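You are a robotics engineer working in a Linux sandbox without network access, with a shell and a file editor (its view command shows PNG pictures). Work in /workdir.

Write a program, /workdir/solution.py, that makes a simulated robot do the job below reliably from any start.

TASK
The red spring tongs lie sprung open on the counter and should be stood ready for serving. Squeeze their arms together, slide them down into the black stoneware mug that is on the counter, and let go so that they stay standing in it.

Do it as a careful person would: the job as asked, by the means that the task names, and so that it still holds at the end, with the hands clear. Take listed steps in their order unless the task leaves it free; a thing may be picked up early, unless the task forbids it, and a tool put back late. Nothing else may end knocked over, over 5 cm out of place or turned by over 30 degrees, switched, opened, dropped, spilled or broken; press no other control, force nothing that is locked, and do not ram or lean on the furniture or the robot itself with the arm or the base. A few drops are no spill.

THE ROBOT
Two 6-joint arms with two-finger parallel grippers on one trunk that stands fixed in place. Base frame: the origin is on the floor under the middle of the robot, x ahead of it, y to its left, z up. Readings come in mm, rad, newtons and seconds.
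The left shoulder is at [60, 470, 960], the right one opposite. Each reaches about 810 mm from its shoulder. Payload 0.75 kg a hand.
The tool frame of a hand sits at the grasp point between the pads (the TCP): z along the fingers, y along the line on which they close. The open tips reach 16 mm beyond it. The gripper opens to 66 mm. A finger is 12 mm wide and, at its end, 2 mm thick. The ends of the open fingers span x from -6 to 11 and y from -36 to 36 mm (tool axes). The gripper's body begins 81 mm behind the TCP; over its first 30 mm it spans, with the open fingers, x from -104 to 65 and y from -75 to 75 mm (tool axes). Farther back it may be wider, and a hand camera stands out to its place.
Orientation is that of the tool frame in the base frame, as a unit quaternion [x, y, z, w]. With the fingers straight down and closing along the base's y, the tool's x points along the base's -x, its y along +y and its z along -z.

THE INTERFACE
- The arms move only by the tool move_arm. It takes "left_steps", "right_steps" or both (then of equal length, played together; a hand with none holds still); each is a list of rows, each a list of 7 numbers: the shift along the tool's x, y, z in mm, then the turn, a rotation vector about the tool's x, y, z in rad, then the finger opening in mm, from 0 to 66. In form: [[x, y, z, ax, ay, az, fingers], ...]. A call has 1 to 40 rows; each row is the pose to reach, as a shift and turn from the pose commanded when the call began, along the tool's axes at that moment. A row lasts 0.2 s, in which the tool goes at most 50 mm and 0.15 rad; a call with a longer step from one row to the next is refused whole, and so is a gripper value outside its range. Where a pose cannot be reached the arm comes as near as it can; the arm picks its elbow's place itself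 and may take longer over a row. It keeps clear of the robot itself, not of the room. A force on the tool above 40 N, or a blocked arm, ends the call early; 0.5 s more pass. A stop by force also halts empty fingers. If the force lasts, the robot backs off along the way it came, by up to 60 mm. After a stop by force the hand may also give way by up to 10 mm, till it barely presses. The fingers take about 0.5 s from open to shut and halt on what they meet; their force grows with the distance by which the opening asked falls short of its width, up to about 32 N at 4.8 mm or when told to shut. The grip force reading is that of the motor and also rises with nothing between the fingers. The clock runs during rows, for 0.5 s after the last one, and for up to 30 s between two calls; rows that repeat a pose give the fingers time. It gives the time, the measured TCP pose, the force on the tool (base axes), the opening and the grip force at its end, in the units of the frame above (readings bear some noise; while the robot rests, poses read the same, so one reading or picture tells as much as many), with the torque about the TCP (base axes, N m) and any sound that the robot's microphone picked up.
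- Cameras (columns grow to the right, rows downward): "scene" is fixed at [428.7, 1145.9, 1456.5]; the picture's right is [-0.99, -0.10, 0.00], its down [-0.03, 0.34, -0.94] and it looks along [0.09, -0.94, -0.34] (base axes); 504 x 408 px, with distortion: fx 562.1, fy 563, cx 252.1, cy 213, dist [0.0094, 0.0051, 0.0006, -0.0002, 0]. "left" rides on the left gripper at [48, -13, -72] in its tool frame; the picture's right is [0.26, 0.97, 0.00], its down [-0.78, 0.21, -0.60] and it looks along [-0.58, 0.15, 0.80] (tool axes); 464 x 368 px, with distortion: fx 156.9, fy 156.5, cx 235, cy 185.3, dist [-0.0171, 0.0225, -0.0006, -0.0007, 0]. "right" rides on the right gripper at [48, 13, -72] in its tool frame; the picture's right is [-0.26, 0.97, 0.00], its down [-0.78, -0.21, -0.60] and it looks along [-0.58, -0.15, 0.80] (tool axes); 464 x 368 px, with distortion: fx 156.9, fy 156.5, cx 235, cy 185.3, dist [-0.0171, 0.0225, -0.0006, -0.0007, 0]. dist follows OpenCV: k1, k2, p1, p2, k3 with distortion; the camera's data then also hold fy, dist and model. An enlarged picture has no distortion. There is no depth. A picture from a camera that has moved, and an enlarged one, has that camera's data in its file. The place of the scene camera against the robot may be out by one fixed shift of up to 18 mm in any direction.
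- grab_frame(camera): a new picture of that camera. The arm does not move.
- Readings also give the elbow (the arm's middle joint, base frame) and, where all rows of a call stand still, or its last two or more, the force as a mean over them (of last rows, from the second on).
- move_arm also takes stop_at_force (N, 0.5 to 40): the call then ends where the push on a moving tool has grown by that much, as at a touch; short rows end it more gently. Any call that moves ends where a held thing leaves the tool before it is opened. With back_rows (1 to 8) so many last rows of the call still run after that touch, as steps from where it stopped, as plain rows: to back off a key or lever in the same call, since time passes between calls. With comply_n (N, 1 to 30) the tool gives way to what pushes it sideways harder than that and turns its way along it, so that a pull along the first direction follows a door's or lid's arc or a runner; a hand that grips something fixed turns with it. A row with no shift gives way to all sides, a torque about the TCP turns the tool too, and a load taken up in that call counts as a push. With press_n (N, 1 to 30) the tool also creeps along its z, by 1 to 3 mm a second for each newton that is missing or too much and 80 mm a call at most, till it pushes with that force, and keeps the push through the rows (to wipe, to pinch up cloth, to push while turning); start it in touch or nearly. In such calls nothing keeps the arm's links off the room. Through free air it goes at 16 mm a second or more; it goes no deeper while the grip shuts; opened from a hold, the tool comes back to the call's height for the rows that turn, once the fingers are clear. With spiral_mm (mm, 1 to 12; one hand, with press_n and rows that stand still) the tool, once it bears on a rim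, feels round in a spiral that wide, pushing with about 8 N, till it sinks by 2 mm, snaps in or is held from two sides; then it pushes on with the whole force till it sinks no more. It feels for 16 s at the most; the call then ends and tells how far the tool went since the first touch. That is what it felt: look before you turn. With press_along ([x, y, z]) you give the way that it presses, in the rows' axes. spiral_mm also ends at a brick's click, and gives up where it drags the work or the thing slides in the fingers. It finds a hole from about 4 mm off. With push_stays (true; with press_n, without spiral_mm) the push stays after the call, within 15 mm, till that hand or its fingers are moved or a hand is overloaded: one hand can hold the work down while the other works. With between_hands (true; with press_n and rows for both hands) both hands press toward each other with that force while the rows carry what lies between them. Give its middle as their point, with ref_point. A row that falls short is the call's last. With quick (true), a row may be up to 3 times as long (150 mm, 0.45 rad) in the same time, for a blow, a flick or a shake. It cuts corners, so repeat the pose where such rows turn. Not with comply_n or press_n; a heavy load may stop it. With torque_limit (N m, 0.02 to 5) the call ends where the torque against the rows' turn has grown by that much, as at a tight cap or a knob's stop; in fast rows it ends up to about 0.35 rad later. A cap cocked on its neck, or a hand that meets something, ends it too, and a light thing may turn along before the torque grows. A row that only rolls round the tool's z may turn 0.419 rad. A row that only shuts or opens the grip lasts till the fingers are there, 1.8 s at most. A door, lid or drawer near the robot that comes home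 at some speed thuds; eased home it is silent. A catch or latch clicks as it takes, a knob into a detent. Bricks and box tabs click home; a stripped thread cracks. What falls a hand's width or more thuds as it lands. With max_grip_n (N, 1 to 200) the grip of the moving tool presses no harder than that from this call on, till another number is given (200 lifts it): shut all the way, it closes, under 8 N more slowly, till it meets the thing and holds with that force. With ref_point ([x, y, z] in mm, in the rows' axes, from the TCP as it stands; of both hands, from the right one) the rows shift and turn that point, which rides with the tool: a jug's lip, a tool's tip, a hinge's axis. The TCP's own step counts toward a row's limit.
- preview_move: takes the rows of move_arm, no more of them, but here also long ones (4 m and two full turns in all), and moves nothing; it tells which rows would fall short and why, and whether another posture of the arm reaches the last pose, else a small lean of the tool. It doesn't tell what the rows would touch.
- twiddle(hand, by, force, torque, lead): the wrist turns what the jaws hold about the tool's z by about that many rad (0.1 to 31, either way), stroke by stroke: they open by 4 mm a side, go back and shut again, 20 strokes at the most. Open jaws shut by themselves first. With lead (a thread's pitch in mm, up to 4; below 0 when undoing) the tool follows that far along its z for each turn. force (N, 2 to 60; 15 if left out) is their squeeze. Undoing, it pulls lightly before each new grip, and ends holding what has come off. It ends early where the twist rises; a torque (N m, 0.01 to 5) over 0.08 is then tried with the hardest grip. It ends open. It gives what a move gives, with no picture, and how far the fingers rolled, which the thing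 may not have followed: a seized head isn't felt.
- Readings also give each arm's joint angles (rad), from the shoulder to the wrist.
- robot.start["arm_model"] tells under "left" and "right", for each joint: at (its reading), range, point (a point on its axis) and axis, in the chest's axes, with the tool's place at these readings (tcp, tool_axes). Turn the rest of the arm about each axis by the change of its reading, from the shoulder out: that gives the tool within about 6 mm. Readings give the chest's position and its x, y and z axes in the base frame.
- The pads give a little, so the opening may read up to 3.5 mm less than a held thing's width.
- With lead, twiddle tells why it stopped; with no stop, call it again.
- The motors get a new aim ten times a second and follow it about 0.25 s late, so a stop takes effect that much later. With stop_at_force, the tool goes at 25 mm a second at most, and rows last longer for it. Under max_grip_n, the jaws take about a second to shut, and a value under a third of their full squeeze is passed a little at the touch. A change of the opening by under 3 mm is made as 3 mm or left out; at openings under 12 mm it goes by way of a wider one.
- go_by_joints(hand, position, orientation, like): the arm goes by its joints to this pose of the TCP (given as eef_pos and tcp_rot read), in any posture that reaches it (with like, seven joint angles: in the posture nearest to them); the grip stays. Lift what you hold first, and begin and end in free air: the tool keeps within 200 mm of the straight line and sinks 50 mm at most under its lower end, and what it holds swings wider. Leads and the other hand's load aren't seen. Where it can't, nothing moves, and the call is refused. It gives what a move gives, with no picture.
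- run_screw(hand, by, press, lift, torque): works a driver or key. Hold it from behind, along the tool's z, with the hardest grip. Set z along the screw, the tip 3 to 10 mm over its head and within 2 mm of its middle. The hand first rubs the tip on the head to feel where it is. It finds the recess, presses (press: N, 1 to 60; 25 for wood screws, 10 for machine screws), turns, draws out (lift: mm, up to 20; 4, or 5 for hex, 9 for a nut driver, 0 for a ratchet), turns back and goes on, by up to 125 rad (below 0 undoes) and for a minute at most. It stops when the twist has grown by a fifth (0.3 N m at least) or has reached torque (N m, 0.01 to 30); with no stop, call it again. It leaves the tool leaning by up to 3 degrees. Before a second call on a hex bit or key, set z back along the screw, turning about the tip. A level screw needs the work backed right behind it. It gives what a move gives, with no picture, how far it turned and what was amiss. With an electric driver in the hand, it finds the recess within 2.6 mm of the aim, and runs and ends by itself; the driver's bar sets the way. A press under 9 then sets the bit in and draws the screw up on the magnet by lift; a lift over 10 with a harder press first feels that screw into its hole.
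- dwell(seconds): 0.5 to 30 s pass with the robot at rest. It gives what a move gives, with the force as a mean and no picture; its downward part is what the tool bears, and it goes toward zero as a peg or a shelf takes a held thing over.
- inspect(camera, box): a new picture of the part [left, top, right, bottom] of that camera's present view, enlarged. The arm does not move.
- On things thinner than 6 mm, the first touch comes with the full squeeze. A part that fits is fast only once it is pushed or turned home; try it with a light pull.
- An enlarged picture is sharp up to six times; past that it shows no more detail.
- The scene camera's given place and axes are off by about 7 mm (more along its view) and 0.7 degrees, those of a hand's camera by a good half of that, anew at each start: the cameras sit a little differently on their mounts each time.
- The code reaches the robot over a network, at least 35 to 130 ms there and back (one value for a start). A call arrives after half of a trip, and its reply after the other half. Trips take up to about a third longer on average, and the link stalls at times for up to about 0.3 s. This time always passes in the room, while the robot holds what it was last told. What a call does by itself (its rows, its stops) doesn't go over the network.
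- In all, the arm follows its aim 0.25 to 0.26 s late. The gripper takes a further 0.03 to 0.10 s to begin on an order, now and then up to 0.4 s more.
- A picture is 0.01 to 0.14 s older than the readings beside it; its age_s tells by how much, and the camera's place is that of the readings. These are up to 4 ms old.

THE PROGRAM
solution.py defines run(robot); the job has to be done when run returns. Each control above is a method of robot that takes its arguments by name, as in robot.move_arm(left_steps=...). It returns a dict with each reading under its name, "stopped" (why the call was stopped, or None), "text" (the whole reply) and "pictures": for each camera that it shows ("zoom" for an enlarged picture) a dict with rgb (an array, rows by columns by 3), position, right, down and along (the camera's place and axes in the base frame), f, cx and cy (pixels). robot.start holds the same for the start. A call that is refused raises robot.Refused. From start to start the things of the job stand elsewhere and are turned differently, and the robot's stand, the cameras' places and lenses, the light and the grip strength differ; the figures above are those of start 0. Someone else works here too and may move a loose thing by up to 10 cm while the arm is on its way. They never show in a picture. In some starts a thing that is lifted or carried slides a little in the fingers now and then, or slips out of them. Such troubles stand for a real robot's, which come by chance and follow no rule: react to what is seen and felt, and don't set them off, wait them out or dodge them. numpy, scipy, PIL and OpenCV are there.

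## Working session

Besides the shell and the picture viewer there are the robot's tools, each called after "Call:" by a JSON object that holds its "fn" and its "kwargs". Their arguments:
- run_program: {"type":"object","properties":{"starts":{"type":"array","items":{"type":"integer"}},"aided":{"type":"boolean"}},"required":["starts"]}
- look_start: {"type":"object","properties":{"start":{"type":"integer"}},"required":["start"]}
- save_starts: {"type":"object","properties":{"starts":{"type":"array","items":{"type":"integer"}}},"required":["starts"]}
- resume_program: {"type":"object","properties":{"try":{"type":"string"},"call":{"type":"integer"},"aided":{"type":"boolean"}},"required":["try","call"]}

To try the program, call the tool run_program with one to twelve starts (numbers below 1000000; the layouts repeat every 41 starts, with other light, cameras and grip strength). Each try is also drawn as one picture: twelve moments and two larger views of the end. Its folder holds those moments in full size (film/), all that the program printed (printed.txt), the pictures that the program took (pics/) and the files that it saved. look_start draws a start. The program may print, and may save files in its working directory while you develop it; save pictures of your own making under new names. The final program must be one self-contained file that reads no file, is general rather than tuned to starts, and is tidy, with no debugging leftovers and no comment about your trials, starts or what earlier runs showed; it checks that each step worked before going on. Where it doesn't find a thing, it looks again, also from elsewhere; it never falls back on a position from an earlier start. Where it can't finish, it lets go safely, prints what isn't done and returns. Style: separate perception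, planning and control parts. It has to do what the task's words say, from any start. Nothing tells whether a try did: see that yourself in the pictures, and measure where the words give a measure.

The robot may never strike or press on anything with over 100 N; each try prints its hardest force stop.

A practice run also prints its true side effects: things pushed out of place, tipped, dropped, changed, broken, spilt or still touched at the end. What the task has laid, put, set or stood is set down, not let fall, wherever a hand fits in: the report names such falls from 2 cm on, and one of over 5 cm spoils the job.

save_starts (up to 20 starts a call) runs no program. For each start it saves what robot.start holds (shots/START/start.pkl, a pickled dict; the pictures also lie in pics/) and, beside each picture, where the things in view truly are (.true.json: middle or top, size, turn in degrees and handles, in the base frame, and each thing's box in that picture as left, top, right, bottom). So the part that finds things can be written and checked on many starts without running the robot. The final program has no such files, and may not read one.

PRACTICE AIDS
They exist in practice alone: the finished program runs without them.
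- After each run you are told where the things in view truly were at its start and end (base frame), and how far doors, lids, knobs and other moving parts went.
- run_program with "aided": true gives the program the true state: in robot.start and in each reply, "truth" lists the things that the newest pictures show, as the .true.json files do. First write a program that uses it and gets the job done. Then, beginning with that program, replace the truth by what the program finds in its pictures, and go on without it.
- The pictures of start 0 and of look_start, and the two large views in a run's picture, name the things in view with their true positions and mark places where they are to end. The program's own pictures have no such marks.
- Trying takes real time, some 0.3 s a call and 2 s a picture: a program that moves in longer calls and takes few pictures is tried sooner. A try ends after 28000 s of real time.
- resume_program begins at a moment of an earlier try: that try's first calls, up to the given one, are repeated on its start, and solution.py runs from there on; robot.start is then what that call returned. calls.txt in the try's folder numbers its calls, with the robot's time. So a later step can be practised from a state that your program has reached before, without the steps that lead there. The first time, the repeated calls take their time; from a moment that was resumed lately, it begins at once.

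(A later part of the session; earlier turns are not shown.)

```bash
cd /workdir; cat src/c_plan.py
```

```text
# ======================================================================================
# Planning
# ======================================================================================

# Balls (x, y, z, radius) that cover the open hand, in the tool frame, and the squeezed tongs
# with room for them to swing between the pads.
FINGER_BALLS = np.array([(2, side * y, z, r) for side in (-1, 1)
                         for y, z, r in ((35, 10, 7), (42, -15, 17), (48, -48, 26))], float)
BODY_BALLS = np.array([(0, 60, -97, 27), (0, -60, -97, 27), (0, 25, -100, 33), (0, -25, -100, 33),
                       (50, 0, -78, 20), (-93, 0, -124, 33), (-10, 0, -140, 40),
                       (-5, 0, -190, 42)], float)
HAND_BALLS = np.vstack([FINGER_BALLS, BODY_BALLS])
TONGS_BALLS = np.array([(x, 0, 0, 16) for x in np.linspace(-8, TONGS_LENGTH - 14, 8)]
                       + [(x, 0, side * z, 12) for x, z in ((5, 50), (240, 60)) for side in (-1, 1)])
HANDLE_REACH, HANDLE_TOP = 90.0, 80.0

# Free room: above what stands on the counter, before the things at its back, under the racks.
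CLEAR_Z, BACK_X, RACK_X, RACK_Z, CEILING_Z = 1025.0, 735.0, 690.0, 1240.0, 1450.0
LAYING_X = (345.0, 610.0)

HOVER = 45.0
ENTRY_HEIGHT = MUG_HEIGHT + 45
RELAY_COST = 7.0


def short_of(value, wanted, scale, least=-np.inf):
    """A cost that grows as a value falls below what is wanted, and is endless below `least`."""
    return np.where(value >= least, (np.maximum(wanted - value, 0) / scale) ** 2, np.inf)


class Kinematics:
    """An arm with a spherical wrist. Joints are signed as on the right arm; the wrist's bend
    is kept positive, so that each pose has one posture."""
    USED = [0, 1, 3, 4, 5, 6]

    def __init__(self, model, chest):
        points = np.array(model["point"], float)
        mirror = np.sign(model["axis"][0][2])
        upper, facing = points[3] - points[1], mirror * model["at"][0]
        self.shoulder = points[1] + chest
        self.upper = np.linalg.norm(upper)
        self.fore = np.linalg.norm(points[5] - points[3])
        self.hand = np.linalg.norm(model["tcp"] - points[5])
        self.crank = math.atan2(upper @ turn(2, facing)[:, 0], upper[2]) - model["at"][1]
        self.signs = np.array([mirror, 1, 1, mirror, 1, mirror])
        self.limits = np.array(model["range"], float)[self.USED]

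    def joints(self, angles):
        return np.array(angles, float)[self.USED] * self.signs

    def chain(self, q):
        """Elbow, wrist and tool pose."""
        waist = turn(2, q[..., 0])
        elbow = self.shoulder + self.upper * (waist @ turn(1, q[..., 1] + self.crank))[..., 2]
        forearm = waist @ turn(1, q[..., 1] + q[..., 2])
        wrist = elbow + self.fore * forearm[..., 2]
        axes = forearm @ turn(2, q[..., 3]) @ turn(1, q[..., 4]) @ turn(2, q[..., 5])
        return elbow, wrist, Pose(wrist + self.hand * axes[..., 2], axes)

    def forward(self, q):
        return self.chain(q)[2]

    def inverse(self, pose):
        """Joints for tool poses; out of reach, the elbow comes out straight."""
        wrist = pose.p - self.hand * pose.R[..., 2] - self.shoulder
        bend = np.arccos(np.clip(((wrist ** 2).sum(-1) - self.upper ** 2 - self.fore ** 2)
                                 / (2 * self.upper * self.fore), -1, 1))
        lean = (np.arctan2(np.hypot(wrist[..., 0], wrist[..., 1]), wrist[..., 2])
                - np.arctan2(self.fore * np.sin(bend), self.upper + self.fore * np.cos(bend)))
        waist = np.arctan2(wrist[..., 1], wrist[..., 0])
        rest = np.swapaxes(turn(2, waist) @ turn(1, lean + bend), -1, -2) @ pose.R
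        return np.stack([waist, lean - self.crank, bend + self.crank,
                         np.arctan2(rest[..., 1, 2], rest[..., 0, 2]),
                         np.arccos(np.clip(rest[..., 2, 2], -1, 1)),
                         np.arctan2(rest[..., 2, 1], -rest[..., 2, 0])], -1)

    def spare(self, q):
        """How far the joints are from their limits, and the elbow and wrist from straight."""
        return (np.minimum(q - self.limits[:, 0], self.limits[:, 1] - q).min(-1),
                q[..., 2] - self.crank, q[..., 4])

    def strain(self, q):
        limit, elbow, wrist = self.spare(q)
        return (short_of(limit, 0.3, 0.12, 0.06) + short_of(elbow, 0.85, 0.2, 0.36)
                + short_of(wrist, 0.65, 0.18, 0.28))

    def possible(self, q):
        limit, elbow, wrist = self.spare(q)
        return bool(np.all((limit > 0.01) & (elbow > 0.15) & (wrist > 0.1)))

    def balls(self, q, held=None):
        """Centres and radii of balls round the hand, the forearm and any tongs that it holds."""
        elbow, wrist, tool = self.chain(q)
        share = np.linspace(0, 0.8, 5)[:, None]
        centres = [tool.place(HAND_BALLS[:, :3]),
                   elbow[..., None, :] * (1 - share) + wrist[..., None, :] * share]
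        radii = [HAND_BALLS[:, 3], np.full(5, 38.0)]
        if held is not None:
            centres.append((tool @ held).place(TONGS_BALLS[:, :3]))
            radii.append(TONGS_BALLS[:, 3])
        return np.concatenate(centres, -2), np.concatenate(radii)


def cylinder_gap(centres, radii, foot, radius, height):
    aside = np.linalg.norm((centres - foot)[..., :2], axis=-1) - radius
    above = centres[..., 2] - foot[2] - height
    return (np.hypot(np.maximum(aside, 0), np.maximum(above, 0))
            + np.minimum(np.maximum(aside, above), 0) - radii).min(-1)


def mug_cost(centres, radii, mug, wanted):
    """Cost of coming near the mug's body, or near wherever its handle may point."""
    return (short_of(cylinder_gap(centres, radii, mug, MUG_RADIUS, MUG_HEIGHT), wanted, wanted / 2, 4)
            + short_of(cylinder_gap(centres, radii, mug, HANDLE_REACH, HANDLE_TOP), wanted / 2, 12))


def room_gaps(centres, radii):
    """Least distances of balls to the things on the counter, and to those behind and overhead."""
    x, z = centres[..., 0] + radii, centres[..., 2]
    behind = np.minimum(BACK_X - x, np.maximum(RACK_X - x, RACK_Z - z - radii))
    return (z - radii - CLEAR_Z).min(-1), np.minimum(behind, CEILING_Z - z - radii).min(-1)


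def ball_gap(centres, radii, others):
    """Least distance between two groups of balls; the first may be a whole array of groups."""
    squares = ((centres ** 2).sum(-1)[..., None] - 2 * centres @ others[0].T + (others[0] ** 2).sum(-1))
    return ((np.sqrt(np.maximum(squares, 0)) - others[1]).min(-1) - radii).min(-1)


@dataclass(frozen=True)
class Grasp:
    """A hold across both arms, `station` mm from the pivot. The fingers are pitched towards the
    tips and rolled about the tongs; a flipped hand has its camera on the tips' side."""
    station: float
    pitch: float
    roll: float
    flip: float

    def __getitem__(self, index):
        return Grasp(self.station[index], self.pitch[index], self.roll[index], self.flip[index])

    def snug(self):
        """The opening at which the fingers all but touch the open arms."""
        return 2 * (ARM_ROOT + self.station * SPREAD_OPEN + ARM_HALF_THICKNESS) / np.cos(self.roll) + 4

    def tool(self):
        """The tool's pose in the frame of the lying tongs, its tips just off the counter.
        A rolled hand keeps its lower finger the nearer to them."""
        axes = turn(0, self.roll) @ turn(1, math.pi - self.pitch) @ turn(2, self.flip)
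        tips = [(x, y, 16) for x in (-6, 11) for y in (-34, 34)]
        lowest = (tips @ axes[..., 2, :, None])[..., 0].min(-1)
        height = 6 - TONGS_HALF_HEIGHT - lowest
        return Pose(np.stack([self.station - height * np.tan(self.pitch),
                              (9 - height) * np.tan(self.roll), height], -1), axes)

    def held(self):
        """The tongs' pose in the tool frame once the pads have squared them up."""
        squared = replace(self, roll=0 * self.roll).tool()
        return squared.shifted(-5 * UP).inverse()

    def cost(self):
        body = self.held().inverse().place(BODY_BALLS[:, :3])
        over_tongs = (body[..., 2] - BODY_BALLS[:, 3] - TONGS_HALF_HEIGHT).min(-1)
        bite = TONGS_HALF_HEIGHT + SLEEVE[1][1] - self.snug() * np.abs(np.sin(self.roll))
        return (((self.station - 120) / 16) ** 2 + (self.pitch / (30 * DEG)) ** 2
                + (self.roll / (8 * DEG)) ** 2 + short_of(over_tongs, 22, 9, 3)
                + short_of(bite, 12, 3, 3.5))


@dataclass(frozen=True)
class Plan:
    """Which hand takes the tongs and how, and whether it is to pass them on."""
    hand: str
    grasp: Grasp
    relay: bool


def backed_off(tool, distance):
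    return tool.shifted(-tool.R[..., 2] * distance)


def upright(mug, bearing, lean, height):
    """Tongs with their tips `height` above the mug's foot, for a hand that points along
    `bearing`; a positive lean tips their top away from that hand."""
    axes = turn(2, bearing) @ turn(1, math.pi / 2 + lean) @ turn(0, math.pi)
    centring = turn(2, bearing)[..., 0] * (-0.35 * MUG_HEIGHT * np.tan(lean))[..., None]
    return Pose(mug + UP * height + centring - axes[..., 0] * TONGS_LENGTH, axes)


class Planner:
    """Chooses grasps, laying spots, viewpoints and ways by their cost."""

    def __init__(self, arms):
        self.arms = arms
        self.grasps = Grasp(*grid([75.0, 105.0, 120.0, 133.0, 145.0], np.arange(-45, 46, 5) * DEG,
                                  np.arange(-28, 29, 7) * DEG, [0, math.pi]))
        self.grasps = self.grasps[np.isfinite(self.grasps.cost())]

    def counter_cost(self, hand, tool, mug):
        """Cost of bringing the hand down to these tool poses at the counter."""
        arm = self.arms[hand]
        low, high = arm.inverse(tool), arm.inverse(backed_off(tool, HOVER))
        jump = np.where(np.abs(low - high).max(-1) < 0.8, 0, np.inf)
        return (np.maximum(arm.strain(low), arm.strain(high)) + jump
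                + mug_cost(tool.place(HAND_BALLS[:, :3]), HAND_BALLS[:, 3], mug, 30))

    def insertion(self, hand, held, mug, bearings=np.arange(-150, 151, 6) * DEG):
        """Least cost, bearing and lean of standing the tongs in the mug, for each hold."""
        arm = self.arms[hand]
        bearing, lean = grid(bearings, np.arange(-16, 9, 4) * DEG)
        tool = held.inverse() if held.p.ndim == 1 else held.inverse()[:, None]
        high = arm.inverse(upright(mug, bearing, lean, ENTRY_HEIGHT) @ tool)
        bottom = upright(mug, bearing, lean, MUG_FLOOR) @ tool
        low = arm.inverse(bottom)
        leaving = arm.inverse(backed_off(bottom, 70))
        jump = np.maximum(np.abs(low - high), np.abs(low - leaving)).max(-1)
        body = bottom.place(BODY_BALLS[:, :3])
        cost = (np.maximum(arm.strain(high), arm.strain(low)) + 0.3 * arm.strain(leaving)
                + short_of(-jump, -0.5, 0.3, -1.1) + (lean / (6 * DEG)) ** 2
                + mug_cost(body, BODY_BALLS[:, 3], mug, 20)
                + short_of((body[..., 2] - BODY_BALLS[:, 3]).min(-1), COUNTER_Z + 40, 15, COUNTER_Z + 15)
                + short_of(room_gaps(body, BODY_BALLS[:, 3])[1], 0, 15))
        best = cost.argmin(-1)
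        return cost.min(-1), bearing[best], lean[best]

    def finishing_costs(self, hand, mug):
        """The insertion's cost for each grasp; the roll makes no difference to it."""
        kinds = np.c_[self.grasps.station, self.grasps.pitch, self.grasps.flip]
        kinds, index = np.unique(kinds, axis=0, return_inverse=True)
        held = Grasp(kinds[:, 0], kinds[:, 1], np.zeros(len(kinds)), kinds[:, 2]).held()
        return self.insertion(hand, held, mug)[0][index.ravel()]

    def spots(self, mug, xs, ys, step):
        """Free places to lay the tongs, and their costs."""
        spots = lying(*grid(xs, ys, np.arange(0, 360, step) * DEG))
        corners = spots.place([(x, side * (ARM_ROOT + x * SPREAD_OPEN), 0)
                               for x in np.linspace(-10, TONGS_LENGTH, 6) for side in (-1, 1)])
        cost = (short_of(corners[..., 0].min(-1), LAYING_X[0] + 25, 20, LAYING_X[0])
                + short_of(-corners[..., 0].max(-1), 25 - LAYING_X[1], 20, -LAYING_X[1])
                + short_of(cylinder_gap(corners, 0, mug, HANDLE_REACH, HANDLE_TOP), 50, 20, 20))
        return spots[np.isfinite(cost)], cost[np.isfinite(cost)]

    def free_spots(self, mug):
        return self.spots(mug, np.arange(380, 561, 30.0), np.arange(-240, 361, 30.0), 15)

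    def relay_spots(self, taker, mug):
        """Places between the arms, each with the cost for `taker` to finish the job from there."""
        spots, cost = self.spots(mug, np.arange(380, 561, 20.0), np.arange(-180, 181, 20.0), 15)
        finish = self.finishing_costs(taker, mug) + self.grasps.cost()
        good = np.argsort(np.where(self.grasps.roll == 0, finish, np.inf))[:50]
        good = good[np.isfinite(finish[good])]
        if not len(good) or not len(cost):
            return spots[:0], cost[:0]
        taking = self.counter_cost(taker, spots[:, None] @ self.grasps[good].tool(), mug)
        cost = cost + (1.5 * taking + finish[good]).min(1)
        return spots[np.isfinite(cost)], cost[np.isfinite(cost)]

    def laying(self, hand, grasp, spots, spot_costs, mug):
        """Cost and tool pose of the best way to lay down the tongs held in this grasp."""
        if not len(spot_costs):
            return np.inf, None
        rolls = np.array([-7, 0, 7]) * DEG
        tilted = Pose(UP * np.abs(np.sin(rolls))[:, None] * 34, turn(0, rolls))
        tools = spots[:, None] @ (tilted @ replace(grasp, roll=0.0).tool())
        cost = self.counter_cost(hand, tools, mug) + spot_costs[:, None] + (rolls / (6 * DEG)) ** 2
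        best = np.unravel_index(cost.argmin(), cost.shape)
        return cost[best], tools[best]

    def plan(self, tongs, mug, joints):
        """The cheapest way to get the lying tongs into the mug from these joints, or None."""
        options = []
        for hand, arm in self.arms.items():
            tools = tongs @ self.grasps.tool()
            taking = (self.counter_cost(hand, tools, mug) + self.grasps.cost()
                      + np.abs(arm.inverse(tools) - joints[hand]).max(-1))
            if not np.isfinite(taking).any():
                continue
            direct = taking + self.finishing_costs(hand, mug)
            options.append((direct.min(), Plan(hand, self.grasps[direct.argmin()], False)))
            if direct.min() < taking.min() + RELAY_COST:
                continue
            spots, spot_costs = self.relay_spots(other_hand(hand), mug)
            for i in np.argsort(taking)[:24]:
                passing = self.laying(hand, self.grasps[i], spots, spot_costs, mug)[0]
                options.append((taking[i] + passing + RELAY_COST, Plan(hand, self.grasps[i], True)))
        options = [option for option in options if np.isfinite(option[0])]
        return min(options, key=lambda option: option[0])[1] if options else None

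    def lifted(self, hand, tool, rise, mug, held=None):
        """The tool lifted by about `rise`, and drawn in as far as the arm's reach asks."""
        arm = self.arms[hand]
        up, back = grid(rise * np.array([1, 0.8, 0.6, 0.4, 0.1]), [0, 20, 45, 75])
        shifts = up[:, None] * UP + back[:, None] * unit((arm.shoulder - tool.p) * (1, 1, 0))
        q = arm.inverse(tool.shifted(shifts[:, None] * np.linspace(0, 1, 4)[:, None]))
        jump = np.abs(np.diff(q, axis=1)).max((1, 2))
        gap = cylinder_gap(*arm.balls(q[:, 1:], held), mug, HANDLE_REACH, MUG_HEIGHT).min(1)
        cost = (np.minimum(arm.strain(q[:, -1]), 100) + short_of(-jump, -0.15, 0.1)
                + short_of(up, rise, 15) + back / 25 + short_of(gap, 10, 10))
        return tool.shifted(shifts[cost.argmin()])

    def leaving(self, hand, tool, mug):
        """Where to draw the open hand back to, in the plane in which the tongs can lean."""
        arm = self.arms[hand]
        back = unit(np.cross(UP, tool.R[:, 1]))
        back *= -np.sign(back @ tool.R[:, 2])
        slope, length = grid(np.arange(10, 81, 10) * DEG, np.arange(60, 221, 20.0))
        shifts = length[:, None] * (np.cos(slope)[:, None] * back + np.sin(slope)[:, None] * UP)
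        q = arm.inverse(tool.shifted(shifts[:, None] * np.linspace(0, 1, 7)[:, None]))
        jump = np.abs(np.diff(q, axis=1)).max((1, 2))
        centres, radii = arm.balls(q[:, -1])
        cost = (np.minimum(arm.strain(q[:, 1:]).max(1), 100) + short_of(-jump, -0.2, 0.1)
                + short_of(ball_gap(centres, radii, standing_room(mug)), 10, 8)
                + short_of(room_gaps(centres, radii)[1], 0, 15) + length / 100
                + ((slope - 25 * DEG) / (30 * DEG)) ** 2)
        return tool.shifted(shifts[cost.argmin()])

    def viewpoint(self, hand, targets, distance, slope, bearings, others, unlike):
        """Joints that show the targets clear of the fingers and of `others`, or None.

        The camera looks down on the first target by about `slope`, along one of the bearings if
        it can, and across each of the directions `unlike`."""
        arm = self.arms[hand]
        bearing, dip, far = grid(np.arange(-180, 180, 6) * DEG, slope + np.arange(-12, 25, 12) * DEG,
                                 distance * np.array([0.85, 1, 1.2, 1.45, 1.75]))
        sight = turn(2, bearing) @ turn(1, math.pi / 2 + dip)
        axes = sight @ turn(1, 14 * DEG) @ turn(0, -6 * DEG * arm.signs[0])
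        eyes = targets[0] - sight[..., 2] * far[:, None]
        q = arm.inverse(Pose(eyes - axes @ HAND_CAMERA, axes))
        centres, radii = arm.balls(q)
        low, behind = room_gaps(centres, radii)
        swing = np.abs(wrapped(bearing[:, None] - bearings)).min(1)
        share = np.linspace(0.3, 1, 8)[:, None]
        in_sight = targets[:, None] * (1 - share) + eyes[:, None, None] * share
        cost = (arm.strain(q) + (swing / (30 * DEG)) ** 2 + ((dip - slope) / (14 * DEG)) ** 2
                + 6 * np.abs(far / distance - 1) + short_of(low, 30, 15, 0) + short_of(behind, 30, 15, 0)
                + short_of(ball_gap(centres, radii, others), 80, 20, 35)
                + short_of(ball_gap(in_sight, np.zeros(8), others), 30, 15).sum(1))
        for direction in unlike:
            cost += short_of(np.linalg.norm(np.cross(sight[..., 2], direction), axis=1), 0.65, 0.08, 0.25)
        return q[cost.argmin()] if np.isfinite(cost.min()) else None

    def parking(self, hand, camera):
        """Joints that fold the arm back from the counter, out of the fixed camera's sight."""
        arm = self.arms[hand]
        outward, reach = grid(np.array([-15, 0, 20, 45]) * DEG, [240.0, 300.0])
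        waist = turn(2, -arm.signs[0] * outward)
        q = arm.inverse(Pose(arm.shoulder + waist[..., 0] * reach[:, None] + 220 * UP,
                             waist @ turn(1, 160 * DEG)))
        share = np.linspace(0, 1, 20)[:, None]
        sight = camera + share * (np.r_[np.mean(SEARCH_X), 0, COUNTER_Z] - camera)
        gap = ball_gap(*arm.balls(q), (sight, 45 + 200 * share[:, 0]))
        return q[(short_of(gap, 60, 40) + np.abs(outward) + reach / 300).argmin()]

    def way_cost(self, hand, ways, held, mug, others):
        arm = self.arms[hand]
        centres, radii = arm.balls(ways, held)
        low, behind = room_gaps(centres, radii)
        limit, elbow, wrist = arm.spare(ways)
        tool = arm.forward(ways)
        cost = (short_of(low, 10, 15) + short_of(low, COUNTER_Z + 40 - CLEAR_Z, 3) + short_of(behind, 10, 10)
                + short_of(ball_gap(centres, radii, others), 60, 8)
                + short_of(limit, 0.1, 0.01) + short_of(elbow, 0.5, 0.05) + short_of(wrist, 0.35, 0.03)
                + short_of(np.linalg.norm((tool.p - arm.shoulder)[..., :2], axis=-1), 230, 15))
        if mug is not None:
            cost += short_of(cylinder_gap(centres, radii, mug, HANDLE_REACH, MUG_HEIGHT), 30, 5)
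        if held is not None:
            cost += short_of(tool.p[..., 0], LAYING_X[0] + 90, 30)
        length = np.linalg.norm(np.diff(tool.p, axis=1), axis=-1).sum(1)
        return cost.mean(1) + length / 300 + 5 * (np.diff(ways, axis=1) ** 2).sum((1, 2))

    def way(self, hand, start, goal, held, mug, others):
        """Joint waypoints from start to goal, bent by a random search to keep clear of things."""
        t = np.linspace(0, 1, 25)[:, None]
        shapes = np.hstack([np.sin(k * math.pi * t) for k in (1, 2, 3)])
        straight = start + (goal - start) * t
        bend = np.zeros((3, 6))
        scatter = np.outer([1, 0.5, 0.25], [0.2, 0.25, 0.3, 0.3, 0.25, 0.3])
        random = np.random.default_rng(0)
        for _ in range(12):
            bends = np.concatenate([[bend], bend + scatter * random.normal(size=(120, 3, 6))])
            order = self.way_cost(hand, straight + shapes @ bends, held, mug, others).argsort()
            bend, scatter = bends[order[:14]].mean(0), 0.3 * scatter + 0.7 * bends[order[:14]].std(0)
        return straight + shapes @ bends[order[0]]


def standing_room(mug):
    """Balls round all the room that tongs standing in the mug may take."""
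    heights = np.array([90, 140, 190, 230.0])
    return mug + heights[:, None] * UP, 18 + heights * 0.42


def joined(*groups):
    """Several groups of balls as one."""
    return tuple(np.concatenate(parts) for parts in zip(*groups))


def other_hand(hand):
    return "right" if hand == "left" else "left"
```

```bash
cd /workdir; cat src/d_control.py src/e_job.py
```

```text
# ======================================================================================
# Control
# ======================================================================================

HANDS = ("left", "right")
OPEN = 66.0
SQUEEZED = (6.0, 22.0)
# A joint trails its command by its play, and hangs below it by its sag.
PLAY = np.array([3, 15, 7, 3.5, 4.5, 3]) * 1e-3
SAG = np.array([0, 20, 9, 0, 1, 0]) * 1e-3


class Setback(Exception):
    """A step did not work out; the job goes on from a fresh look."""


class Rig:
    """The robot with its latest readings, its arms and its cameras."""

    def __init__(self, robot):
        self.robot, self.reading = robot, robot.start
        self.arms = {hand: Arm(self, hand, robot.start["arm_model"][hand]) for hand in HANDS}
        self.cameras = {name: Camera(picture) for name, picture in robot.start["pictures"].items()}
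        for hand, arm in self.arms.items():
            self.cameras[hand] = self.cameras[hand].moved(arm.tool.inverse())

    def move(self, hand, rows, **options):
        """Play rows; gives the reason if they were stopped."""
        try:
            self.reading = self.robot.move_arm(**{hand + "_steps": rows}, **options)
        except self.robot.Refused as refusal:
            raise Setback(f"a move was refused ({refusal})") from refusal
        return self.reading["stopped"]

    def look(self, name, around=None, margin=0.0):
        """A new picture; given points, an enlarged one of them and `margin` mm round them."""
        camera, fingers = self.cameras[name], []
        if name in self.arms:
            camera, fingers = camera.moved(self.arms[name].tool), self.arms[name].fingers()
        box = None if around is None else camera.box(np.asarray(around), margin)
        if box is None:
            return View(self.robot.grab_frame(camera=name)["pictures"][name], fingers)
        return View(self.robot.inspect(camera=name, box=box)["pictures"]["zoom"], fingers)


class Arm:
    """Moves one arm along paths of joints, leading each joint by its play and sag."""

    def __init__(self, rig, hand, model):
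        self.rig, self.hand = rig, hand
        self.kinematics = Kinematics(model, np.array(rig.reading["chest position"], float))
        self.lead = np.zeros(6)
        self.opening = OPEN
        self.held = None

    @property
    def joints(self):
        return self.kinematics.joints(self.rig.reading[self.hand + "_joint angles"])

    @property
    def tool(self):
        return Pose(np.array(self.rig.reading[self.hand + "_eef_pos"], float),
                    Rotation.from_quat(self.rig.reading[self.hand + "_tcp_rot"]).as_matrix())

    @property
    def gap(self):
        return self.rig.reading[self.hand + "_finger_gap"]

    @property
    def squeezing(self):
        return SQUEEZED[0] < self.gap < SQUEEZED[1]

    def fingers(self):
        return [self.tool.place((FINGER + (0, self.gap / 2, 0)) * (1, side, 1)) for side in (-1, 1)]

    def balls(self):
        return self.kinematics.balls(self.joints, self.held)

    def follow(self, path, pace=25.0):
        """Go through joint waypoints at `pace` mm a row. Friction alone can cause a force stop,
        so the first one is answered by going on more slowly."""
        for pace in (pace, pace / 2):
            stopped = self._play(path, pace)
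            if self.held is not None and not self.squeezing:
                raise Setback("the tongs slipped out of the fingers")
            if not stopped:
                return
            path = path[np.abs(path - self.joints).max(1).argmin():]
        raise Setback(f"the {self.hand} arm was stopped ({stopped})")

    def line(self, goal, pace=25.0):
        """Go straight to a tool pose."""
        start = self.tool
        spin = rotation_vector(start.R.T @ goal.R)
        count = int(max(np.linalg.norm(goal.p - start.p) / 10, np.linalg.norm(spin) / 0.05)) + 1
        share = np.linspace(0, 1, count + 1)[1:, None]
        path = self.kinematics.inverse(Pose(start.p + share * (goal.p - start.p),
                                            start.R @ rotation(share * spin)))
        if np.abs(np.diff(np.vstack([self.joints, path]), axis=0)).max() > 1:
            raise Setback(f"the {self.hand} arm has no straight way there")
        self.follow(path, pace)

    def touch_down(self):
        """Creep straight down until the hand or what it holds bears lightly on something."""
        self.rig.move(self.hand, [[0.0] * 6 + [self.opening]] * 12,
                      press_n=4, press_along=(-UP @ self.tool.R).tolist())

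    def grip(self, opening, rows=1):
        """Open or shut the fingers evenly over so many rows, going on after any stop."""
        self.opening = opening
        for _ in range(3):
            openings = np.r_[np.linspace(self.gap, opening, rows + 1)[1:], opening, opening]
            if not self.rig.move(self.hand, [[0.0] * 6 + [o] for o in openings.clip(0, OPEN).tolist()]):
                return

    def _commands(self, path):
        """The joints to command now and all along a path, in fine steps."""
        corners = np.vstack([self.joints, path])
        commands = [corners[0] + self.lead - SAG]
        for a, b in zip(corners, corners[1:]):
            count = int(np.abs(b - a).max() / 0.01) + 1
            for i in range(1, count + 1):
                self.lead = np.clip(self.lead + 3 * (b - a) / count, -PLAY, PLAY)
                commands.append(a + (b - a) * i / count + self.lead - SAG)
        return np.array(commands)

    def _play(self, path, pace):
        commands = self._commands(path)
        poses = self.kinematics.forward(commands)
        steps = poses[:-1].inverse() @ poses[1:]
        rows = np.maximum(np.linalg.norm(steps.p, axis=1), 330 * np.linalg.norm(
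            rotation_vector(steps.R), axis=1)) / pace
        rows = np.r_[0, np.cumsum(rows + 1e-6)]
        marks = np.r_[np.linspace(0, rows[-1], math.ceil(rows[-1]) + 1), rows[-1], rows[-1]]
        poses = self.kinematics.forward(np.stack([np.interp(marks, rows, c) for c in commands.T], 1))
        for first in range(0, len(marks) - 1, 40):
            steps = poses[first].inverse() @ poses[first + 1:first + 41]
            stopped = self.rig.move(self.hand, np.c_[
                steps.p, rotation_vector(steps.R), np.full(len(steps.p), self.opening)].tolist())
            if stopped:
                return stopped
        return None
# ======================================================================================
# The job
# ======================================================================================

ROUNDS = 10
SURVEY = ((520, 170), (520, -120), (520, 380), (520, -330), (700, 50))
# How far the held tongs may be off (shift, swing between the pads, tilt across them): when they
# come to the mug, and after one step down.
UNSEEN = np.array([30, 30, 15, 20 * DEG, 5 * DEG])
FOLLOWED = np.array([4, 4, 4, 2 * DEG, 1.5 * DEG])
MISFIT, CLUTTER = 25.0, 0.2
DESCENT = (ENTRY_HEIGHT, MUG_HEIGHT + 14, MUG_HEIGHT - 24)


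class Unfinished(Exception):
    """The job cannot be done."""


def ends_of(tongs):
    return tongs.place([(-20, 0, 0), (TONGS_LENGTH, 0, 0)])


class Job:
    def __init__(self, robot):
        self.rig = Rig(robot)
        self.arms = self.rig.arms
        self.planner = Planner({hand: arm.kinematics for hand, arm in self.arms.items()})
        self.mug = None
        self.grasp = self.taken_at = None
        self.at_mug = self.misled = False

    def do(self):
        for number in range(ROUNDS):
            try:
                if number > 0:
                    self.clear_hands()
                if self.round():
                    return
            except Setback as setback:
                print(f"Starting over: {setback}.")
        raise Unfinished("no attempt succeeded")

    def round(self):
        """Take the tongs and either pass them on or stand them in the mug; True when they stand."""
        self.locate_mug()
        if self.at_mug and self.stands():
            return True
        self.at_mug = False
        plan = self.pick(self.locate_tongs())
        arm = self.arms[plan.hand]
        if plan.relay:
            self.lay_down(arm)
            return False
        self.stand(arm)
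        return self.stands()

    # ---- Getting about

    def other(self, arm):
        return self.arms[other_hand(arm.hand)]

    def obstacles(self, arm):
        groups = [self.other(arm).balls(), ([self.rig.cameras["scene"].eye], [30.0])]
        if self.at_mug and arm.held is None and self.other(arm).held is None:
            groups.append(standing_room(self.mug))
        return joined(*groups)

    def travel(self, arm, joints):
        if np.abs(joints - arm.joints).max() > 0.05:
            arm.follow(self.planner.way(arm.hand, arm.joints, joints, arm.held, self.mug,
                                        self.obstacles(arm)))

    def travel_over(self, arm, tool):
        """Travel to well above a tool pose at the counter."""
        above = self.planner.lifted(arm.hand, backed_off(tool, HOVER), 75, self.mug, arm.held)
        self.travel(arm, arm.kinematics.inverse(above))

    def rise(self, arm):
        if arm.tool.p[2] < CLEAR_Z:
            arm.line(self.planner.lifted(arm.hand, arm.tool, COUNTER_Z + 125 - arm.tool.p[2],
                                         self.mug, arm.held))

    def park(self, arm):
        self.travel(arm, self.planner.parking(arm.hand, self.rig.cameras["scene"].eye))

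    def aim(self, arm, targets, distance, slope, bearings=None, unlike=()):
        """Turn a hand's camera on the targets; False if the arm has no place to do so from."""
        if bearings is None:
            towards = targets[0] - arm.kinematics.shoulder
            bearings = np.array([math.atan2(towards[1], towards[0])])
        joints = self.planner.viewpoint(arm.hand, targets, distance, slope, bearings,
                                        self.obstacles(arm), unlike)
        if joints is not None:
            self.travel(arm, joints)
        return joints is not None

    # ---- Finding things

    def cameras(self, hint=None, from_here=True):
        """Camera after camera to look with: first from where they are, then from elsewhere."""
        if from_here:
            yield from ("scene", *HANDS)
        for x, y in SURVEY if hint is None else (hint[:2], *SURVEY):
            for hand in HANDS if y > 0 else HANDS[::-1]:
                arm = self.arms[hand]
                if arm.held is None:
                    if self.other(arm).held is None:
                        self.park(self.other(arm))
                    if self.aim(arm, np.array([[x, y, COUNTER_Z + 40]]), 350, 50 * DEG):
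                        yield from (hand, "scene")
                        break

    def locate_mug(self):
        """Look until two views from different places agree on the mug, or one bears out where it was."""
        found = [] if self.mug is None else [(self.mug, self.mug)]
        for name in self.cameras(self.mug):
            view = self.rig.look(name)
            seen = find_mug(view)
            if MUG_HINT < seen.match < MUG_SURE:
                seen = find_mug(self.rig.look(name, [seen.pose.p + UP * 45], 110), seen.pose.p, 50)
            if seen.match < MUG_SEEN:
                continue
            place = np.r_[seen.pose.p[:2], COUNTER_Z]
            for earlier, eye in found:
                if np.linalg.norm(place - earlier) < 55 and np.linalg.norm(view.eye - eye) > 100:
                    nearer = np.linalg.norm(view.eye - place) < np.linalg.norm(eye - earlier)
                    self.mug = place if nearer else earlier
                    return
            found.append((place, view.eye))
        raise Unfinished("the mug was not found")

    def locate_tongs(self):
        for name in self.cameras(from_here=not self.misled):
            seen = find_lying_tongs(self.rig.look(name))
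            if TONGS_HINT < seen.match < TONGS_SURE:
                seen = find_lying_tongs(self.rig.look(name, ends_of(seen.pose), 70))
            if seen.match > TONGS_SEEN:
                return lying(*seen.pose.along(TONGS_LENGTH / 2)[:2], heading_of(seen.pose))
        raise Unfinished("the tongs were not found lying on the counter")

    def stands(self):
        """Whether a camera shows the tongs standing in the mug."""
        around = self.mug + np.outer([0, TONGS_LENGTH], UP)
        for name in islice(self.cameras(self.mug), 5):
            view = self.rig.look(name, around, 100)
            mug = find_mug(view, self.mug, 100)
            if mug.match > MUG_HINT and find_standing_tongs(view, mug.pose).match > TONGS_SEEN:
                return True
        return False

    # ---- Taking the tongs and laying them down

    def plan(self, tongs):
        plan = self.planner.plan(tongs, self.mug, {hand: arm.joints for hand, arm in self.arms.items()})
        if plan is None:
            raise Unfinished("no arm reaches both the tongs and the mug")
        return plan

    def approach(self, tongs):
        """Bring a hand over the tongs until its own camera's view bears out the plan."""
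        plan = self.plan(tongs)
        for _ in range(4):
            arm = self.arms[plan.hand]
            self.park(self.other(arm))
            aimed = tongs @ plan.grasp.tool()
            self.travel_over(arm, aimed)
            seen = find_lying_tongs(self.rig.look(plan.hand))
            self.misled = seen.match < TONGS_SEEN
            if self.misled:
                raise Setback("the tongs were not under the hand")
            tongs, plan = seen.pose, self.plan(seen.pose)
            change = aimed.inverse() @ tongs @ plan.grasp.tool()
            if (plan.hand == arm.hand and np.linalg.norm(change.p) < 40
                    and np.linalg.norm(rotation_vector(change.R)) < 20 * DEG):
                return plan, tongs
        raise Setback("no steady view of the tongs")

    def pick(self, tongs):
        """Lower the open fingers round both arms, looking on the way, then squeeze and lift."""
        plan, tongs = self.approach(tongs)
        arm, heights = self.arms[plan.hand], [HOVER, 22, 0]
        for _ in range(9):
            wanted = backed_off(plan.grasp.tool(), heights[0])
            arm.line(tongs @ wanted, pace=15)
            seen = track_lying_tongs(self.rig.look(plan.hand), tongs)
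            if seen.match < TONGS_SEEN:
                raise Setback("the tongs moved away from under the hand")
            tongs = seen.pose
            miss = (tongs.inverse() @ arm.tool).p - wanted.p
            if (np.abs(miss) < (14, 5, 7 + heights[0] / 4)).all():
                heights.pop(0)
            if not heights:
                break
        else:
            raise Setback("the fingers did not settle round the tongs")
        arm.grip(plan.grasp.snug())
        arm.touch_down()
        arm.grip(0)
        if not arm.squeezing:
            raise Setback("the fingers did not close on both arms of the tongs")
        self.grasp, self.taken_at, arm.held = plan.grasp, arm.tool, plan.grasp.held()
        self.rise(arm)
        return plan

    def laying_pose(self, arm):
        """Where the other hand can take the tongs, or else any free spot, or else where they lay."""
        for spots, costs in (self.planner.relay_spots(other_hand(arm.hand), self.mug),
                             self.planner.free_spots(self.mug)):
            cost, tool = self.planner.laying(arm.hand, self.grasp, spots, costs, self.mug)
            if np.isfinite(cost):
                return tool
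        return self.taken_at

    def lay_down(self, arm):
        self.draw_out(arm)
        self.at_mug = False
        self.park(self.other(arm))
        tool = self.laying_pose(arm)
        self.travel_over(arm, tool)
        arm.line(backed_off(tool, HOVER))
        arm.line(tool.shifted(8 * UP), pace=10)
        arm.touch_down()
        self.let_go(arm)

    def let_go(self, arm):
        """Open the fingers slowly and draw the hand clear of what was between them."""
        arm.held = None
        arm.grip(OPEN, rows=10)
        if arm.gap < OPEN - 10:
            raise Setback("the fingers did not open")
        if self.at_mug:
            arm.line(self.planner.leaving(arm.hand, arm.tool, self.mug), pace=15)
        elif arm.tool.p[2] < COUNTER_Z + HOVER:
            arm.line(backed_off(arm.tool, HOVER))

    def clear_hands(self):
        """Put down whatever is held and fold both arms back."""
        for arm in self.arms.values():
            if arm.held is not None and arm.squeezing:
                self.lay_down(arm)
            elif arm.opening < OPEN or arm.gap < OPEN - 10:
                self.let_go(arm)
            self.rise(arm)
        for arm in self.arms.values():
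            self.park(arm)

    # ---- Standing them in the mug

    def stand(self, arm):
        """Lower the squeezed tongs onto the mug's floor, let go and take the hand away."""
        for _ in range(5):
            bearing, held = self.hold_over_mug(arm), arm.held
            camera = self.size_up(arm, bearing)
            if camera is None:
                self.locate_mug()
            elif held.R[:, 0] @ arm.held.R[:, 0] > math.cos(14 * DEG):
                if self.lower(arm, camera, bearing):
                    self.let_go(arm)
                    self.park(arm)
                    return
                self.draw_out(arm)
        raise Setback("the tips could not be brought into the mug")

    def hold_over_mug(self, arm):
        """Bring the tongs upright over the mug; gives the hand's bearing."""
        cost, bearing, lean = self.planner.insertion(arm.hand, arm.held, self.mug)
        if not np.isfinite(cost):
            raise Setback("this hand does not reach the mug")
        self.park(self.other(arm))
        entry = upright(self.mug, bearing, lean, ENTRY_HEIGHT)
        self.travel(arm, arm.kinematics.inverse(entry @ arm.held.inverse()))
        self.at_mug = True
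        return bearing

    def over_mug(self, arm):
        """The held tongs in the mug's frame, as the readings have them."""
        return (arm.tool @ arm.held).shifted(-self.mug)

    def adopt(self, arm, tongs):
        """Set the mug's place and the hold so that the readings agree with what was seen."""
        pinch = self.grasp.station
        self.mug = np.r_[((arm.tool @ arm.held).along(pinch) - tongs.along(pinch))[:2], COUNTER_Z]
        arm.held = arm.tool.inverse() @ tongs.shifted(self.mug)

    def watch(self, camera):
        return self.rig.look(camera, self.mug + np.outer([20, ENTRY_HEIGHT + 220], UP), 95)

    def glimpse(self, arm, camera, tongs=None):
        """See the held tongs against the mug, near `tongs` in its frame if that much is known."""
        view = self.watch(camera)
        mug = find_mug(view, self.mug, 130)
        if mug.match < MUG_SEEN:
            return None
        if tongs is None:
            seen = find_held_tongs(view, arm.tool @ arm.held, 60, 48 * DEG)
        else:
            seen = find_held_tongs(view, mug.pose @ tongs, 36, 12 * DEG)
        return Glimpse.of(view, mug.pose, seen.pose) if seen.match > HELD_SEEN else None

    def sides(self, watcher, bearing):
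        """Cameras on the room over the mug: the watcher's from side after side, then the fixed one."""
        targets, sights = self.mug + np.outer([150, 260, 370], UP), []
        bearings = bearing + np.array([-90, 90]) * DEG
        while len(sights) < 3 and self.aim(watcher, targets, 320, 32 * DEG, bearings, sights):
            sights.append(unit(targets[0] - watcher.tool.place([HAND_CAMERA])[0]))
            yield watcher.hand
        yield "scene"

    def size_up(self, arm, bearing):
        """See the held tongs against the mug from at least two sides if that can be done.
        Gives the camera that is left watching them, or None if they were not seen."""
        watcher, tongs, glimpses, posts = self.other(arm), None, [], []
        for camera in self.sides(watcher, bearing):
            glimpse = self.glimpse(arm, camera, tongs)
            if glimpse is None:
                continue
            fitted, misfit = corrected(self.over_mug(arm), self.grasp.station, UNSEEN,
                                       [*glimpses, glimpse])
            if misfit < 2 * MISFIT:
                tongs = fitted
                glimpses.append(glimpse)
                posts.append((max(glimpse.clutter, CLUTTER), camera, watcher.joints))
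                if len(posts) > 1 and min(g.clutter for g in glimpses) <= CLUTTER:
                    break
        if not posts:
            return None
        self.adopt(arm, tongs)
        _, camera, joints = min(posts, key=lambda post: post[0])
        self.travel(watcher, joints)
        return camera

    def lower(self, arm, camera, bearing):
        """Go down step by step while the tips stay over the mug's middle and the mug stays put."""
        cost, bearing, lean = self.planner.insertion(arm.hand, arm.held, self.mug,
                                                     bearing + np.arange(-12, 13, 6) * DEG)
        if not np.isfinite(cost):
            return False
        heights, mug = list(DESCENT), None
        for _ in range(8):
            wanted = upright(np.zeros(3), bearing, lean, heights[0])
            arm.line(wanted.shifted(self.mug) @ arm.held.inverse(), pace=12)
            view = self.watch(camera)
            mug = mug or find_mug(view, self.mug, 100)
            if mug.match < MUG_SEEN or not mug_stays(view, mug):
                return False
            if heights[0] < MUG_HEIGHT:
                view.block_mug(mug.pose)
            seen = find_held_tongs(view, mug.pose @ self.over_mug(arm), 18, 6 * DEG)
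            if seen.match < HELD_SEEN:
                return False
            tongs, misfit = corrected(self.over_mug(arm), self.grasp.station, FOLLOWED,
                                      [Glimpse.of(view, mug.pose, seen.pose)])
            if misfit > MISFIT:
                return False
            self.adopt(arm, tongs)
            miss = tongs.along(TONGS_LENGTH) - wanted.along(TONGS_LENGTH)
            if np.linalg.norm(miss[:2]) < 10 and miss[2] < 14:
                heights.pop(0)
            if not heights:
                bottom = upright(self.mug, bearing, lean, MUG_FLOOR - 4)
                return self.sink(arm, bottom @ arm.held.inverse()) and mug_stays(self.watch(camera), mug)
        return False

    def sink(self, arm, tool):
        """Go the rest of the way down, where the tips are out of sight; False if the hand is held up."""
        for _ in range(2):
            arm.line(tool, pace=12)
            if arm.tool.p[2] < tool.p[2] + 5:
                break
        return arm.tool.p[2] < tool.p[2] + 15

    def draw_out(self, arm):
        """Lift tongs that are held at the mug until their tips are well above its rim."""
        rise = ENTRY_HEIGHT - self.over_mug(arm).along(TONGS_LENGTH)[2]
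        if self.at_mug and rise > 10:
            arm.line(arm.tool.shifted(rise * UP), pace=15)


def run(robot):
    job = Job(robot)
    try:
        job.do()
        print("Done: the tongs stand in the mug.")
    except Unfinished as reason:
        print(f"Not done: the tongs do not stand in the mug, because {reason}.")
    for _ in range(3):
        try:
            return job.clear_hands()
        except Setback as setback:
            print(f"The hands are not yet clear: {setback}.")
```

```bash
cd /workdir; cat dev/footer.py dev/inject.py dev/ed.py dev/show.py dev/t_plan.py; ls dev runs shots
```

```text
# ---------------- dev only ----------------
import pickle, time, traceback
_LOG=[]; _EV=[]
class _Proxy:
    def __init__(s,r): s._r=r; s.start=r.start; s.Refused=r.Refused; _LOG.append(('start',{},r.start))
    def __getattr__(s,n):
        def f(**k):
            o=getattr(s._r,n)(**k); _LOG.append((n,k,o))
            if o.get('stopped'): _say('STOP',o['stopped'][:150])
            return o
        return f
def _say(*a): _EV.append(' '.join([f'[{len(_LOG)-1}]']+[str(x) for x in a]))
def _truth():
    T={}
    for n,k,o in _LOG:
        for t in o.get('truth',[]) or []: T[t['name']]=t
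    return T
def _wrap(name):
    fn=globals()[name]
    def g(view,*a):
        t0=time.process_time(); r=fn(view,*a); T=_truth(); e=''
        _LOG[-1][2].setdefault('fits',[]).append((name,[(x.p,x.R) if isinstance(x,Pose) else x for x in a],None if r.pose is None else (r.pose.p,r.pose.R),r.match,r.spread))
        if r.pose is not None:
            if 'mug' in name:
                e=f'{r.pose.p.round()} lean {np.round(r.pose.R[:2,2]/DEG)}'
                if 'fat mug' in T: e+=f" err {(r.pose.p-T['fat mug']['top']+[0,0,4]).round()}"
            else:
                e=f'{r.pose.along(93.5).round()} dir {r.pose.R[:,0].round(2)} sp {r.spread:.3f}'
                if 'handles' in T.get('tongs',{}): e+=f" err {(r.pose.along(93.5)-T['tongs']['handles'][0]).round()}"
        _say(name,_LOG[-1][1].get('camera'),_LOG[-1][0][:4],f'{r.match:.2f}',e,f'{time.process_time()-t0:.1f}s')
        return r
    globals()[name]=g
for _n in ('find_mug','find_lying_tongs','track_lying_tongs','find_held_tongs','find_standing_tongs'): _wrap(_n)
def _wrapm(cls,name,fmt):
    fn=getattr(cls,name)
    def g(s,*a,**k):
        r=fn(s,*a,**k); _say(name,fmt(s,r,*a,**k)); return r
    setattr(cls,name,g)
_wrapm(Job,'plan',lambda s,p,*a:f'{p.hand} s{p.grasp.station:.0f} p{p.grasp.pitch/DEG:.0f} r{p.grasp.roll/DEG:.0f} f{p.grasp.flip/3:.0f} relay {p.relay}')
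_wrapm(Arm,'follow',lambda s,r,path,*a,**k:f"{s.hand} {s.tool.p.round()} err {(s.tool.p-s.kinematics.forward(path[-1]).p).round(1)} q {s.joints.round(1)} F{np.linalg.norm(s.rig.reading[s.hand+'_force']):.0f} gap {s.gap} t{s.rig.reading['clock']}")
_wrapm(Arm,'grip',lambda s,r,*a,**k:f"{s.hand} gap {s.gap} {s.rig.reading[s.hand+'_gripper_force']}")
def _true_foot():
    T=_truth()
    return f"true foot {T['tongs']['foot_top_z'][0]-920} tilt {T['tongs']['tilt']}" if 'tongs' in T else ''
_corrected=corrected
def corrected(t,st,sg,g):
    r=_corrected(t,st,sg,g); _say('corrected',f"tips {t.along(260).round()} -> {r[0].along(260).round()} spin {(rotation_vector(t.R.T@r[0].R)/DEG).round()} misfit {r[1]:.1f} from {[x.tongs.along(260).round().tolist() for x in g]} {_true_foot()}"); return r
_stays=mug_stays
def mug_stays(v,b):
    st,m=fit_outline(v, MugModel(b.pose), np.array([1, 1, 1, 0.2 * DEG, 0.2 * DEG]), (2, 2))
    r=_stays(v,b); _say('stays',r,f'{m:.2f}/{b.match:.2f}',st[:3].round(1)); _LOG[-1][2].setdefault('fits',[]).append(('mug_stays',[],(b.pose.p,b.pose.R),m,0)); return r
_wrapm(Arm,'touch_down',lambda s,r:f"{s.tool.p.round()} F{np.round(s.rig.reading[s.hand+'_force'])} t{s.rig.reading['clock']}")
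_wrapm(Job,'lower',lambda s,r,arm,*a,**k:f"{r} tips {((arm.tool@arm.held).along(260)-s.mug).round()}")
_run=run
def run(robot):
    try: _run(_Proxy(robot))
    except Exception: _say(traceback.format_exc()); print(traceback.format_exc()[-600:])
    finally:
        open('events.txt','w').write('\n'.join(_EV)+'\n')
        pickle.dump(_LOG,open('log.pkl','wb'))

# ---- dev only: my own deliberate release, to exercise the recovery path
_play0=Arm._play; _st={'n':0,'done':False}
def _play(s,path,pace):
    if s.held is not None and not _st['done']:
        rng=np.random.default_rng(int(abs(s.rig.robot.start['left_eef_pos'][0])*10))
        which=int(rng.integers(0,2)); frac=rng.uniform(0.15,1.0) if which else rng.uniform(0.4,1)
        if _st['n']==which:
            _st['done']=True
            _play0(s,path[:max(1,int(len(path)*frac))],pace)
            _say('INJECT',which,round(frac,2),s.tool.p.round(),(s.tool@s.held).R[:,0].round(2))
            s.rig.move(s.hand,[[0.]*6+[66.]]*4); s.rig.move(s.hand,[[0.]*6+[0.]]*4)
            return 'injected'
        _st['n']+=1
    return _play0(s,path,pace)
Arm._play=_play
def sub(f,a,b):
    t=open(f).read(); assert t.count(a)==1,(f,a,t.count(a)); open(f,'w').write(t.replace(a,b))
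def between(f,a,b,new):
    t=open(f).read(); i=t.index(a); j=len(t) if b is None else t.index(b,i); open(f,'w').write(t[:i]+new+t[j:])
A,B,C,D,E=['/workdir/src/'+n+'.py' for n in ('a_head','b_see','c_plan','d_control','e_job')]
F='/workdir/dev/footer.py'
from t_scene import *
def load(run):
    import glob
    return pickle.load(open(glob.glob(f'../runs/{run}*')[0]+'/log.pkl','rb'))
def view_at(L,i):
    n,k,o=L[i]; cam=k['camera']; pic=list(o['pictures'].values())[0] if n=='inspect' else o['pictures'][cam]
    r=[x[2] for x in L[:i+1] if 'left_eef_pos' in x[2]][-1]; f=[]
    if cam!='scene':
        t=Pose(np.array(r[cam+'_eef_pos']),Rotation.from_quat(r[cam+'_tcp_rot']).as_matrix())
        f=[t.place((FINGER+(0,r[cam+'_finger_gap']/2,0))*(1,s,1)) for s in (-1,1)]
    return View(pic,f)
def drawn(L,i,k=1):
    v=view_at(L,i); tg=mg=None; txt=f'{i} {L[i][1]["camera"]}'
    for name,a,p,match,sp in L[i][2].get('fits',[]):
        s=Sighting(None if p is None else Pose(*p),match,sp); txt+=f' {name.split("_")[1][:4]} {match:.2f}'
        if 'mug' in name: mg=s
        else: tg=s
    im=draw(v,tg,mg,k); cv2.putText(im,txt,(5,15),0,0.5,(0,255,0),1); return im
if __name__=='__main__':
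    ims=[]; k=int(sys.argv[1]); n=int(sys.argv[2])
    for a in sys.argv[3:]:
        run,idx=a.split(':'); L=load(run)
        for i in idx.split(','): ims.append(drawn(L,int(i),k))
    sheet(ims,'../m.png',n,(464*k,374*k))
from t_scene import *
def stats(P,h,w,held,m,others):
    c,r=P.arms[h].balls(w,held); lo,be=room_gaps(c,r)
    return f"[low{lo.min():.0f} beh{be.min():.0f} oth{ball_gap(c,r,others).min():.0f} mug{cylinder_gap(c,r,m,90,92).min():.0f} x{P.arms[h].forward(w).p[:,0].min():.0f} z{P.arms[h].forward(w).p[:,2].max():.0f}]"
for i in (map(int,sys.argv[1:]) if len(sys.argv)>1 else range(31)):
    s=pickle.load(open(f'../shots/{i}/start.pkl','rb'))
    tg,m=truth_of(sum([json.load(open(f'../shots/{i}/pics/000_{c}.true.json'))['things'] for c in ('scene','left','right')],[]))
    P=Planner({h:Kinematics(s['arm_model'][h],np.array(s['chest position'])) for h in HANDS})
    out=f'{i} '; t0=time.time()
    for leg in range(3):
        J={h:P.parking(h,np.array(s['pictures']['scene']['position'])) for h in HANDS}
        p=P.plan(tg,m,J)
        if p is None: out+='NONE'; break
        g=p.grasp; h=p.hand; o=other_hand(h); A=P.arms[h]; others=P.arms[o].balls(J[o]); tool=tg@g.tool()
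        out+=f'| {h[0]} s{g.station:.0f} p{g.pitch/DEG:.0f} r{g.roll/DEG:.0f} f{g.flip/3:.0f} '
        ab=P.lifted(h,backed_off(tool,HOVER),75,m); w=P.way(h,J[h],A.inverse(ab),None,m,others); #out+=stats(P,h,w,None,m,others)
        up=P.lifted(h,tool,105,m,g.held()); out+=f'up{(up.p-tool.p).round()}'
        if not p.relay:
            c,b,l=P.insertion(h,g.held(),m)
            q=A.inverse(upright(m,b,l,ENTRY_HEIGHT)@g.held().inverse())
            w=P.way(h,A.inverse(up),q,g.held(),m,others); out+=stats(P,h,w,g.held(),m,others)
            out+=f' INS c{c:.1f} b{b/DEG:.0f} l{l/DEG:.0f}'
            v=P.viewpoint(o,m+np.outer([150,260,370],UP),320,32*DEG,b+np.array([-90,90])*DEG,A.balls(q,g.held()))
            if v is None: out+=' NOVIEW'; break
            d=m+UP*150-P.arms[o].forward(v).place([HAND_CAMERA])[0]
            out+=f' view d{np.linalg.norm(d):.0f} rel{wrapped(math.atan2(d[1],d[0])-b)/DEG:.0f}'
            v2=P.viewpoint(o,m+np.outer([150,260,370],UP),320,32*DEG,b+np.array([-90,90])*DEG,A.balls(q,g.held()),unit(d))
            if v2 is not None:
                d2=m+UP*150-P.arms[o].forward(v2).place([HAND_CAMERA])[0]; out+=f' / d{np.linalg.norm(d2):.0f} rel{wrapped(math.atan2(d2[1],d2[0])-b)/DEG:.0f} x{np.arccos(unit(d)@unit(d2))/DEG:.0f}'
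            bt=upright(m,b,l,4)@g.held().inverse(); lv=P.leaving(h,bt,m)
            out+=f' leave{(lv.p-bt.p).round()} gap{ball_gap(*A.balls(A.inverse(lv)),standing_room(m)):.0f} st{A.strain(A.inverse(lv)):.0f}'
            break
        c,tool=P.laying(h,g,*P.relay_spots(o,m),m); tg=tool@g.held(); tg=lying(*tg.along(130)[:2],heading_of(tg))
        w=P.way(h,A.inverse(up),A.inverse(P.lifted(h,backed_off(tool,HOVER),75,m,g.held())),g.held(),m,others); out+=stats(P,h,w,g.held(),m,others)
    print(out,f'{time.time()-t0:.1f}s')
dev:
an2.py
an4.py
base.py
cal_mug.py
cards.pkl
ctl.py
e1.py
e2.py
e3.py
e4.py
ed.py
footer.py
haz.npy
inject.py
kin.py
lib.py
mont.py
prog.py
reach.py
rect.py
show.py
t_cam.py
t_cards.py
t_clutter.py
t_edge.py
t_final.py
t_fk.py
t_front.py
t_hazard.py
t_held.py
t_held2.py
t_lean.py
t_mug3.py
t_nudge.py
t_pale.py
t_plan.py
t_prof.py
t_scene.py
t_track.py
tr.py

runs:
002_start1
004_start4
005_start4
006_start10
006_start4
007_start4
008_start23
009_start3
009_start4
009_start7
010_start0
010_start1
010_start2
010_start5
010_start6
010_start8
011_start0
011_start10
011_start11
011_start5
011_start8
011_start9
012_start12
012_start19
012_start2
012_start21
012_start27
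012_start28
012_start4
012_start9
013_start13
013_start14
013_start15
013_start16
013_start17
013_start18
013_start2
013_start20
013_start21
013_start4
014_start22
014_start23
014_start24
014_start25
014_start26
014_start29
014_start30
014_start41
014_start42
014_start44
015_start43
015_start45
015_start46
015_start47
015_start48
015_start49
015_start54
015_start55

shots:
0
1
10
11
12
13
14
15
16
17
18
19
2
20
21
22
23
24
25
26
27
28
29
3
30
4
5
6
7
8
9
```

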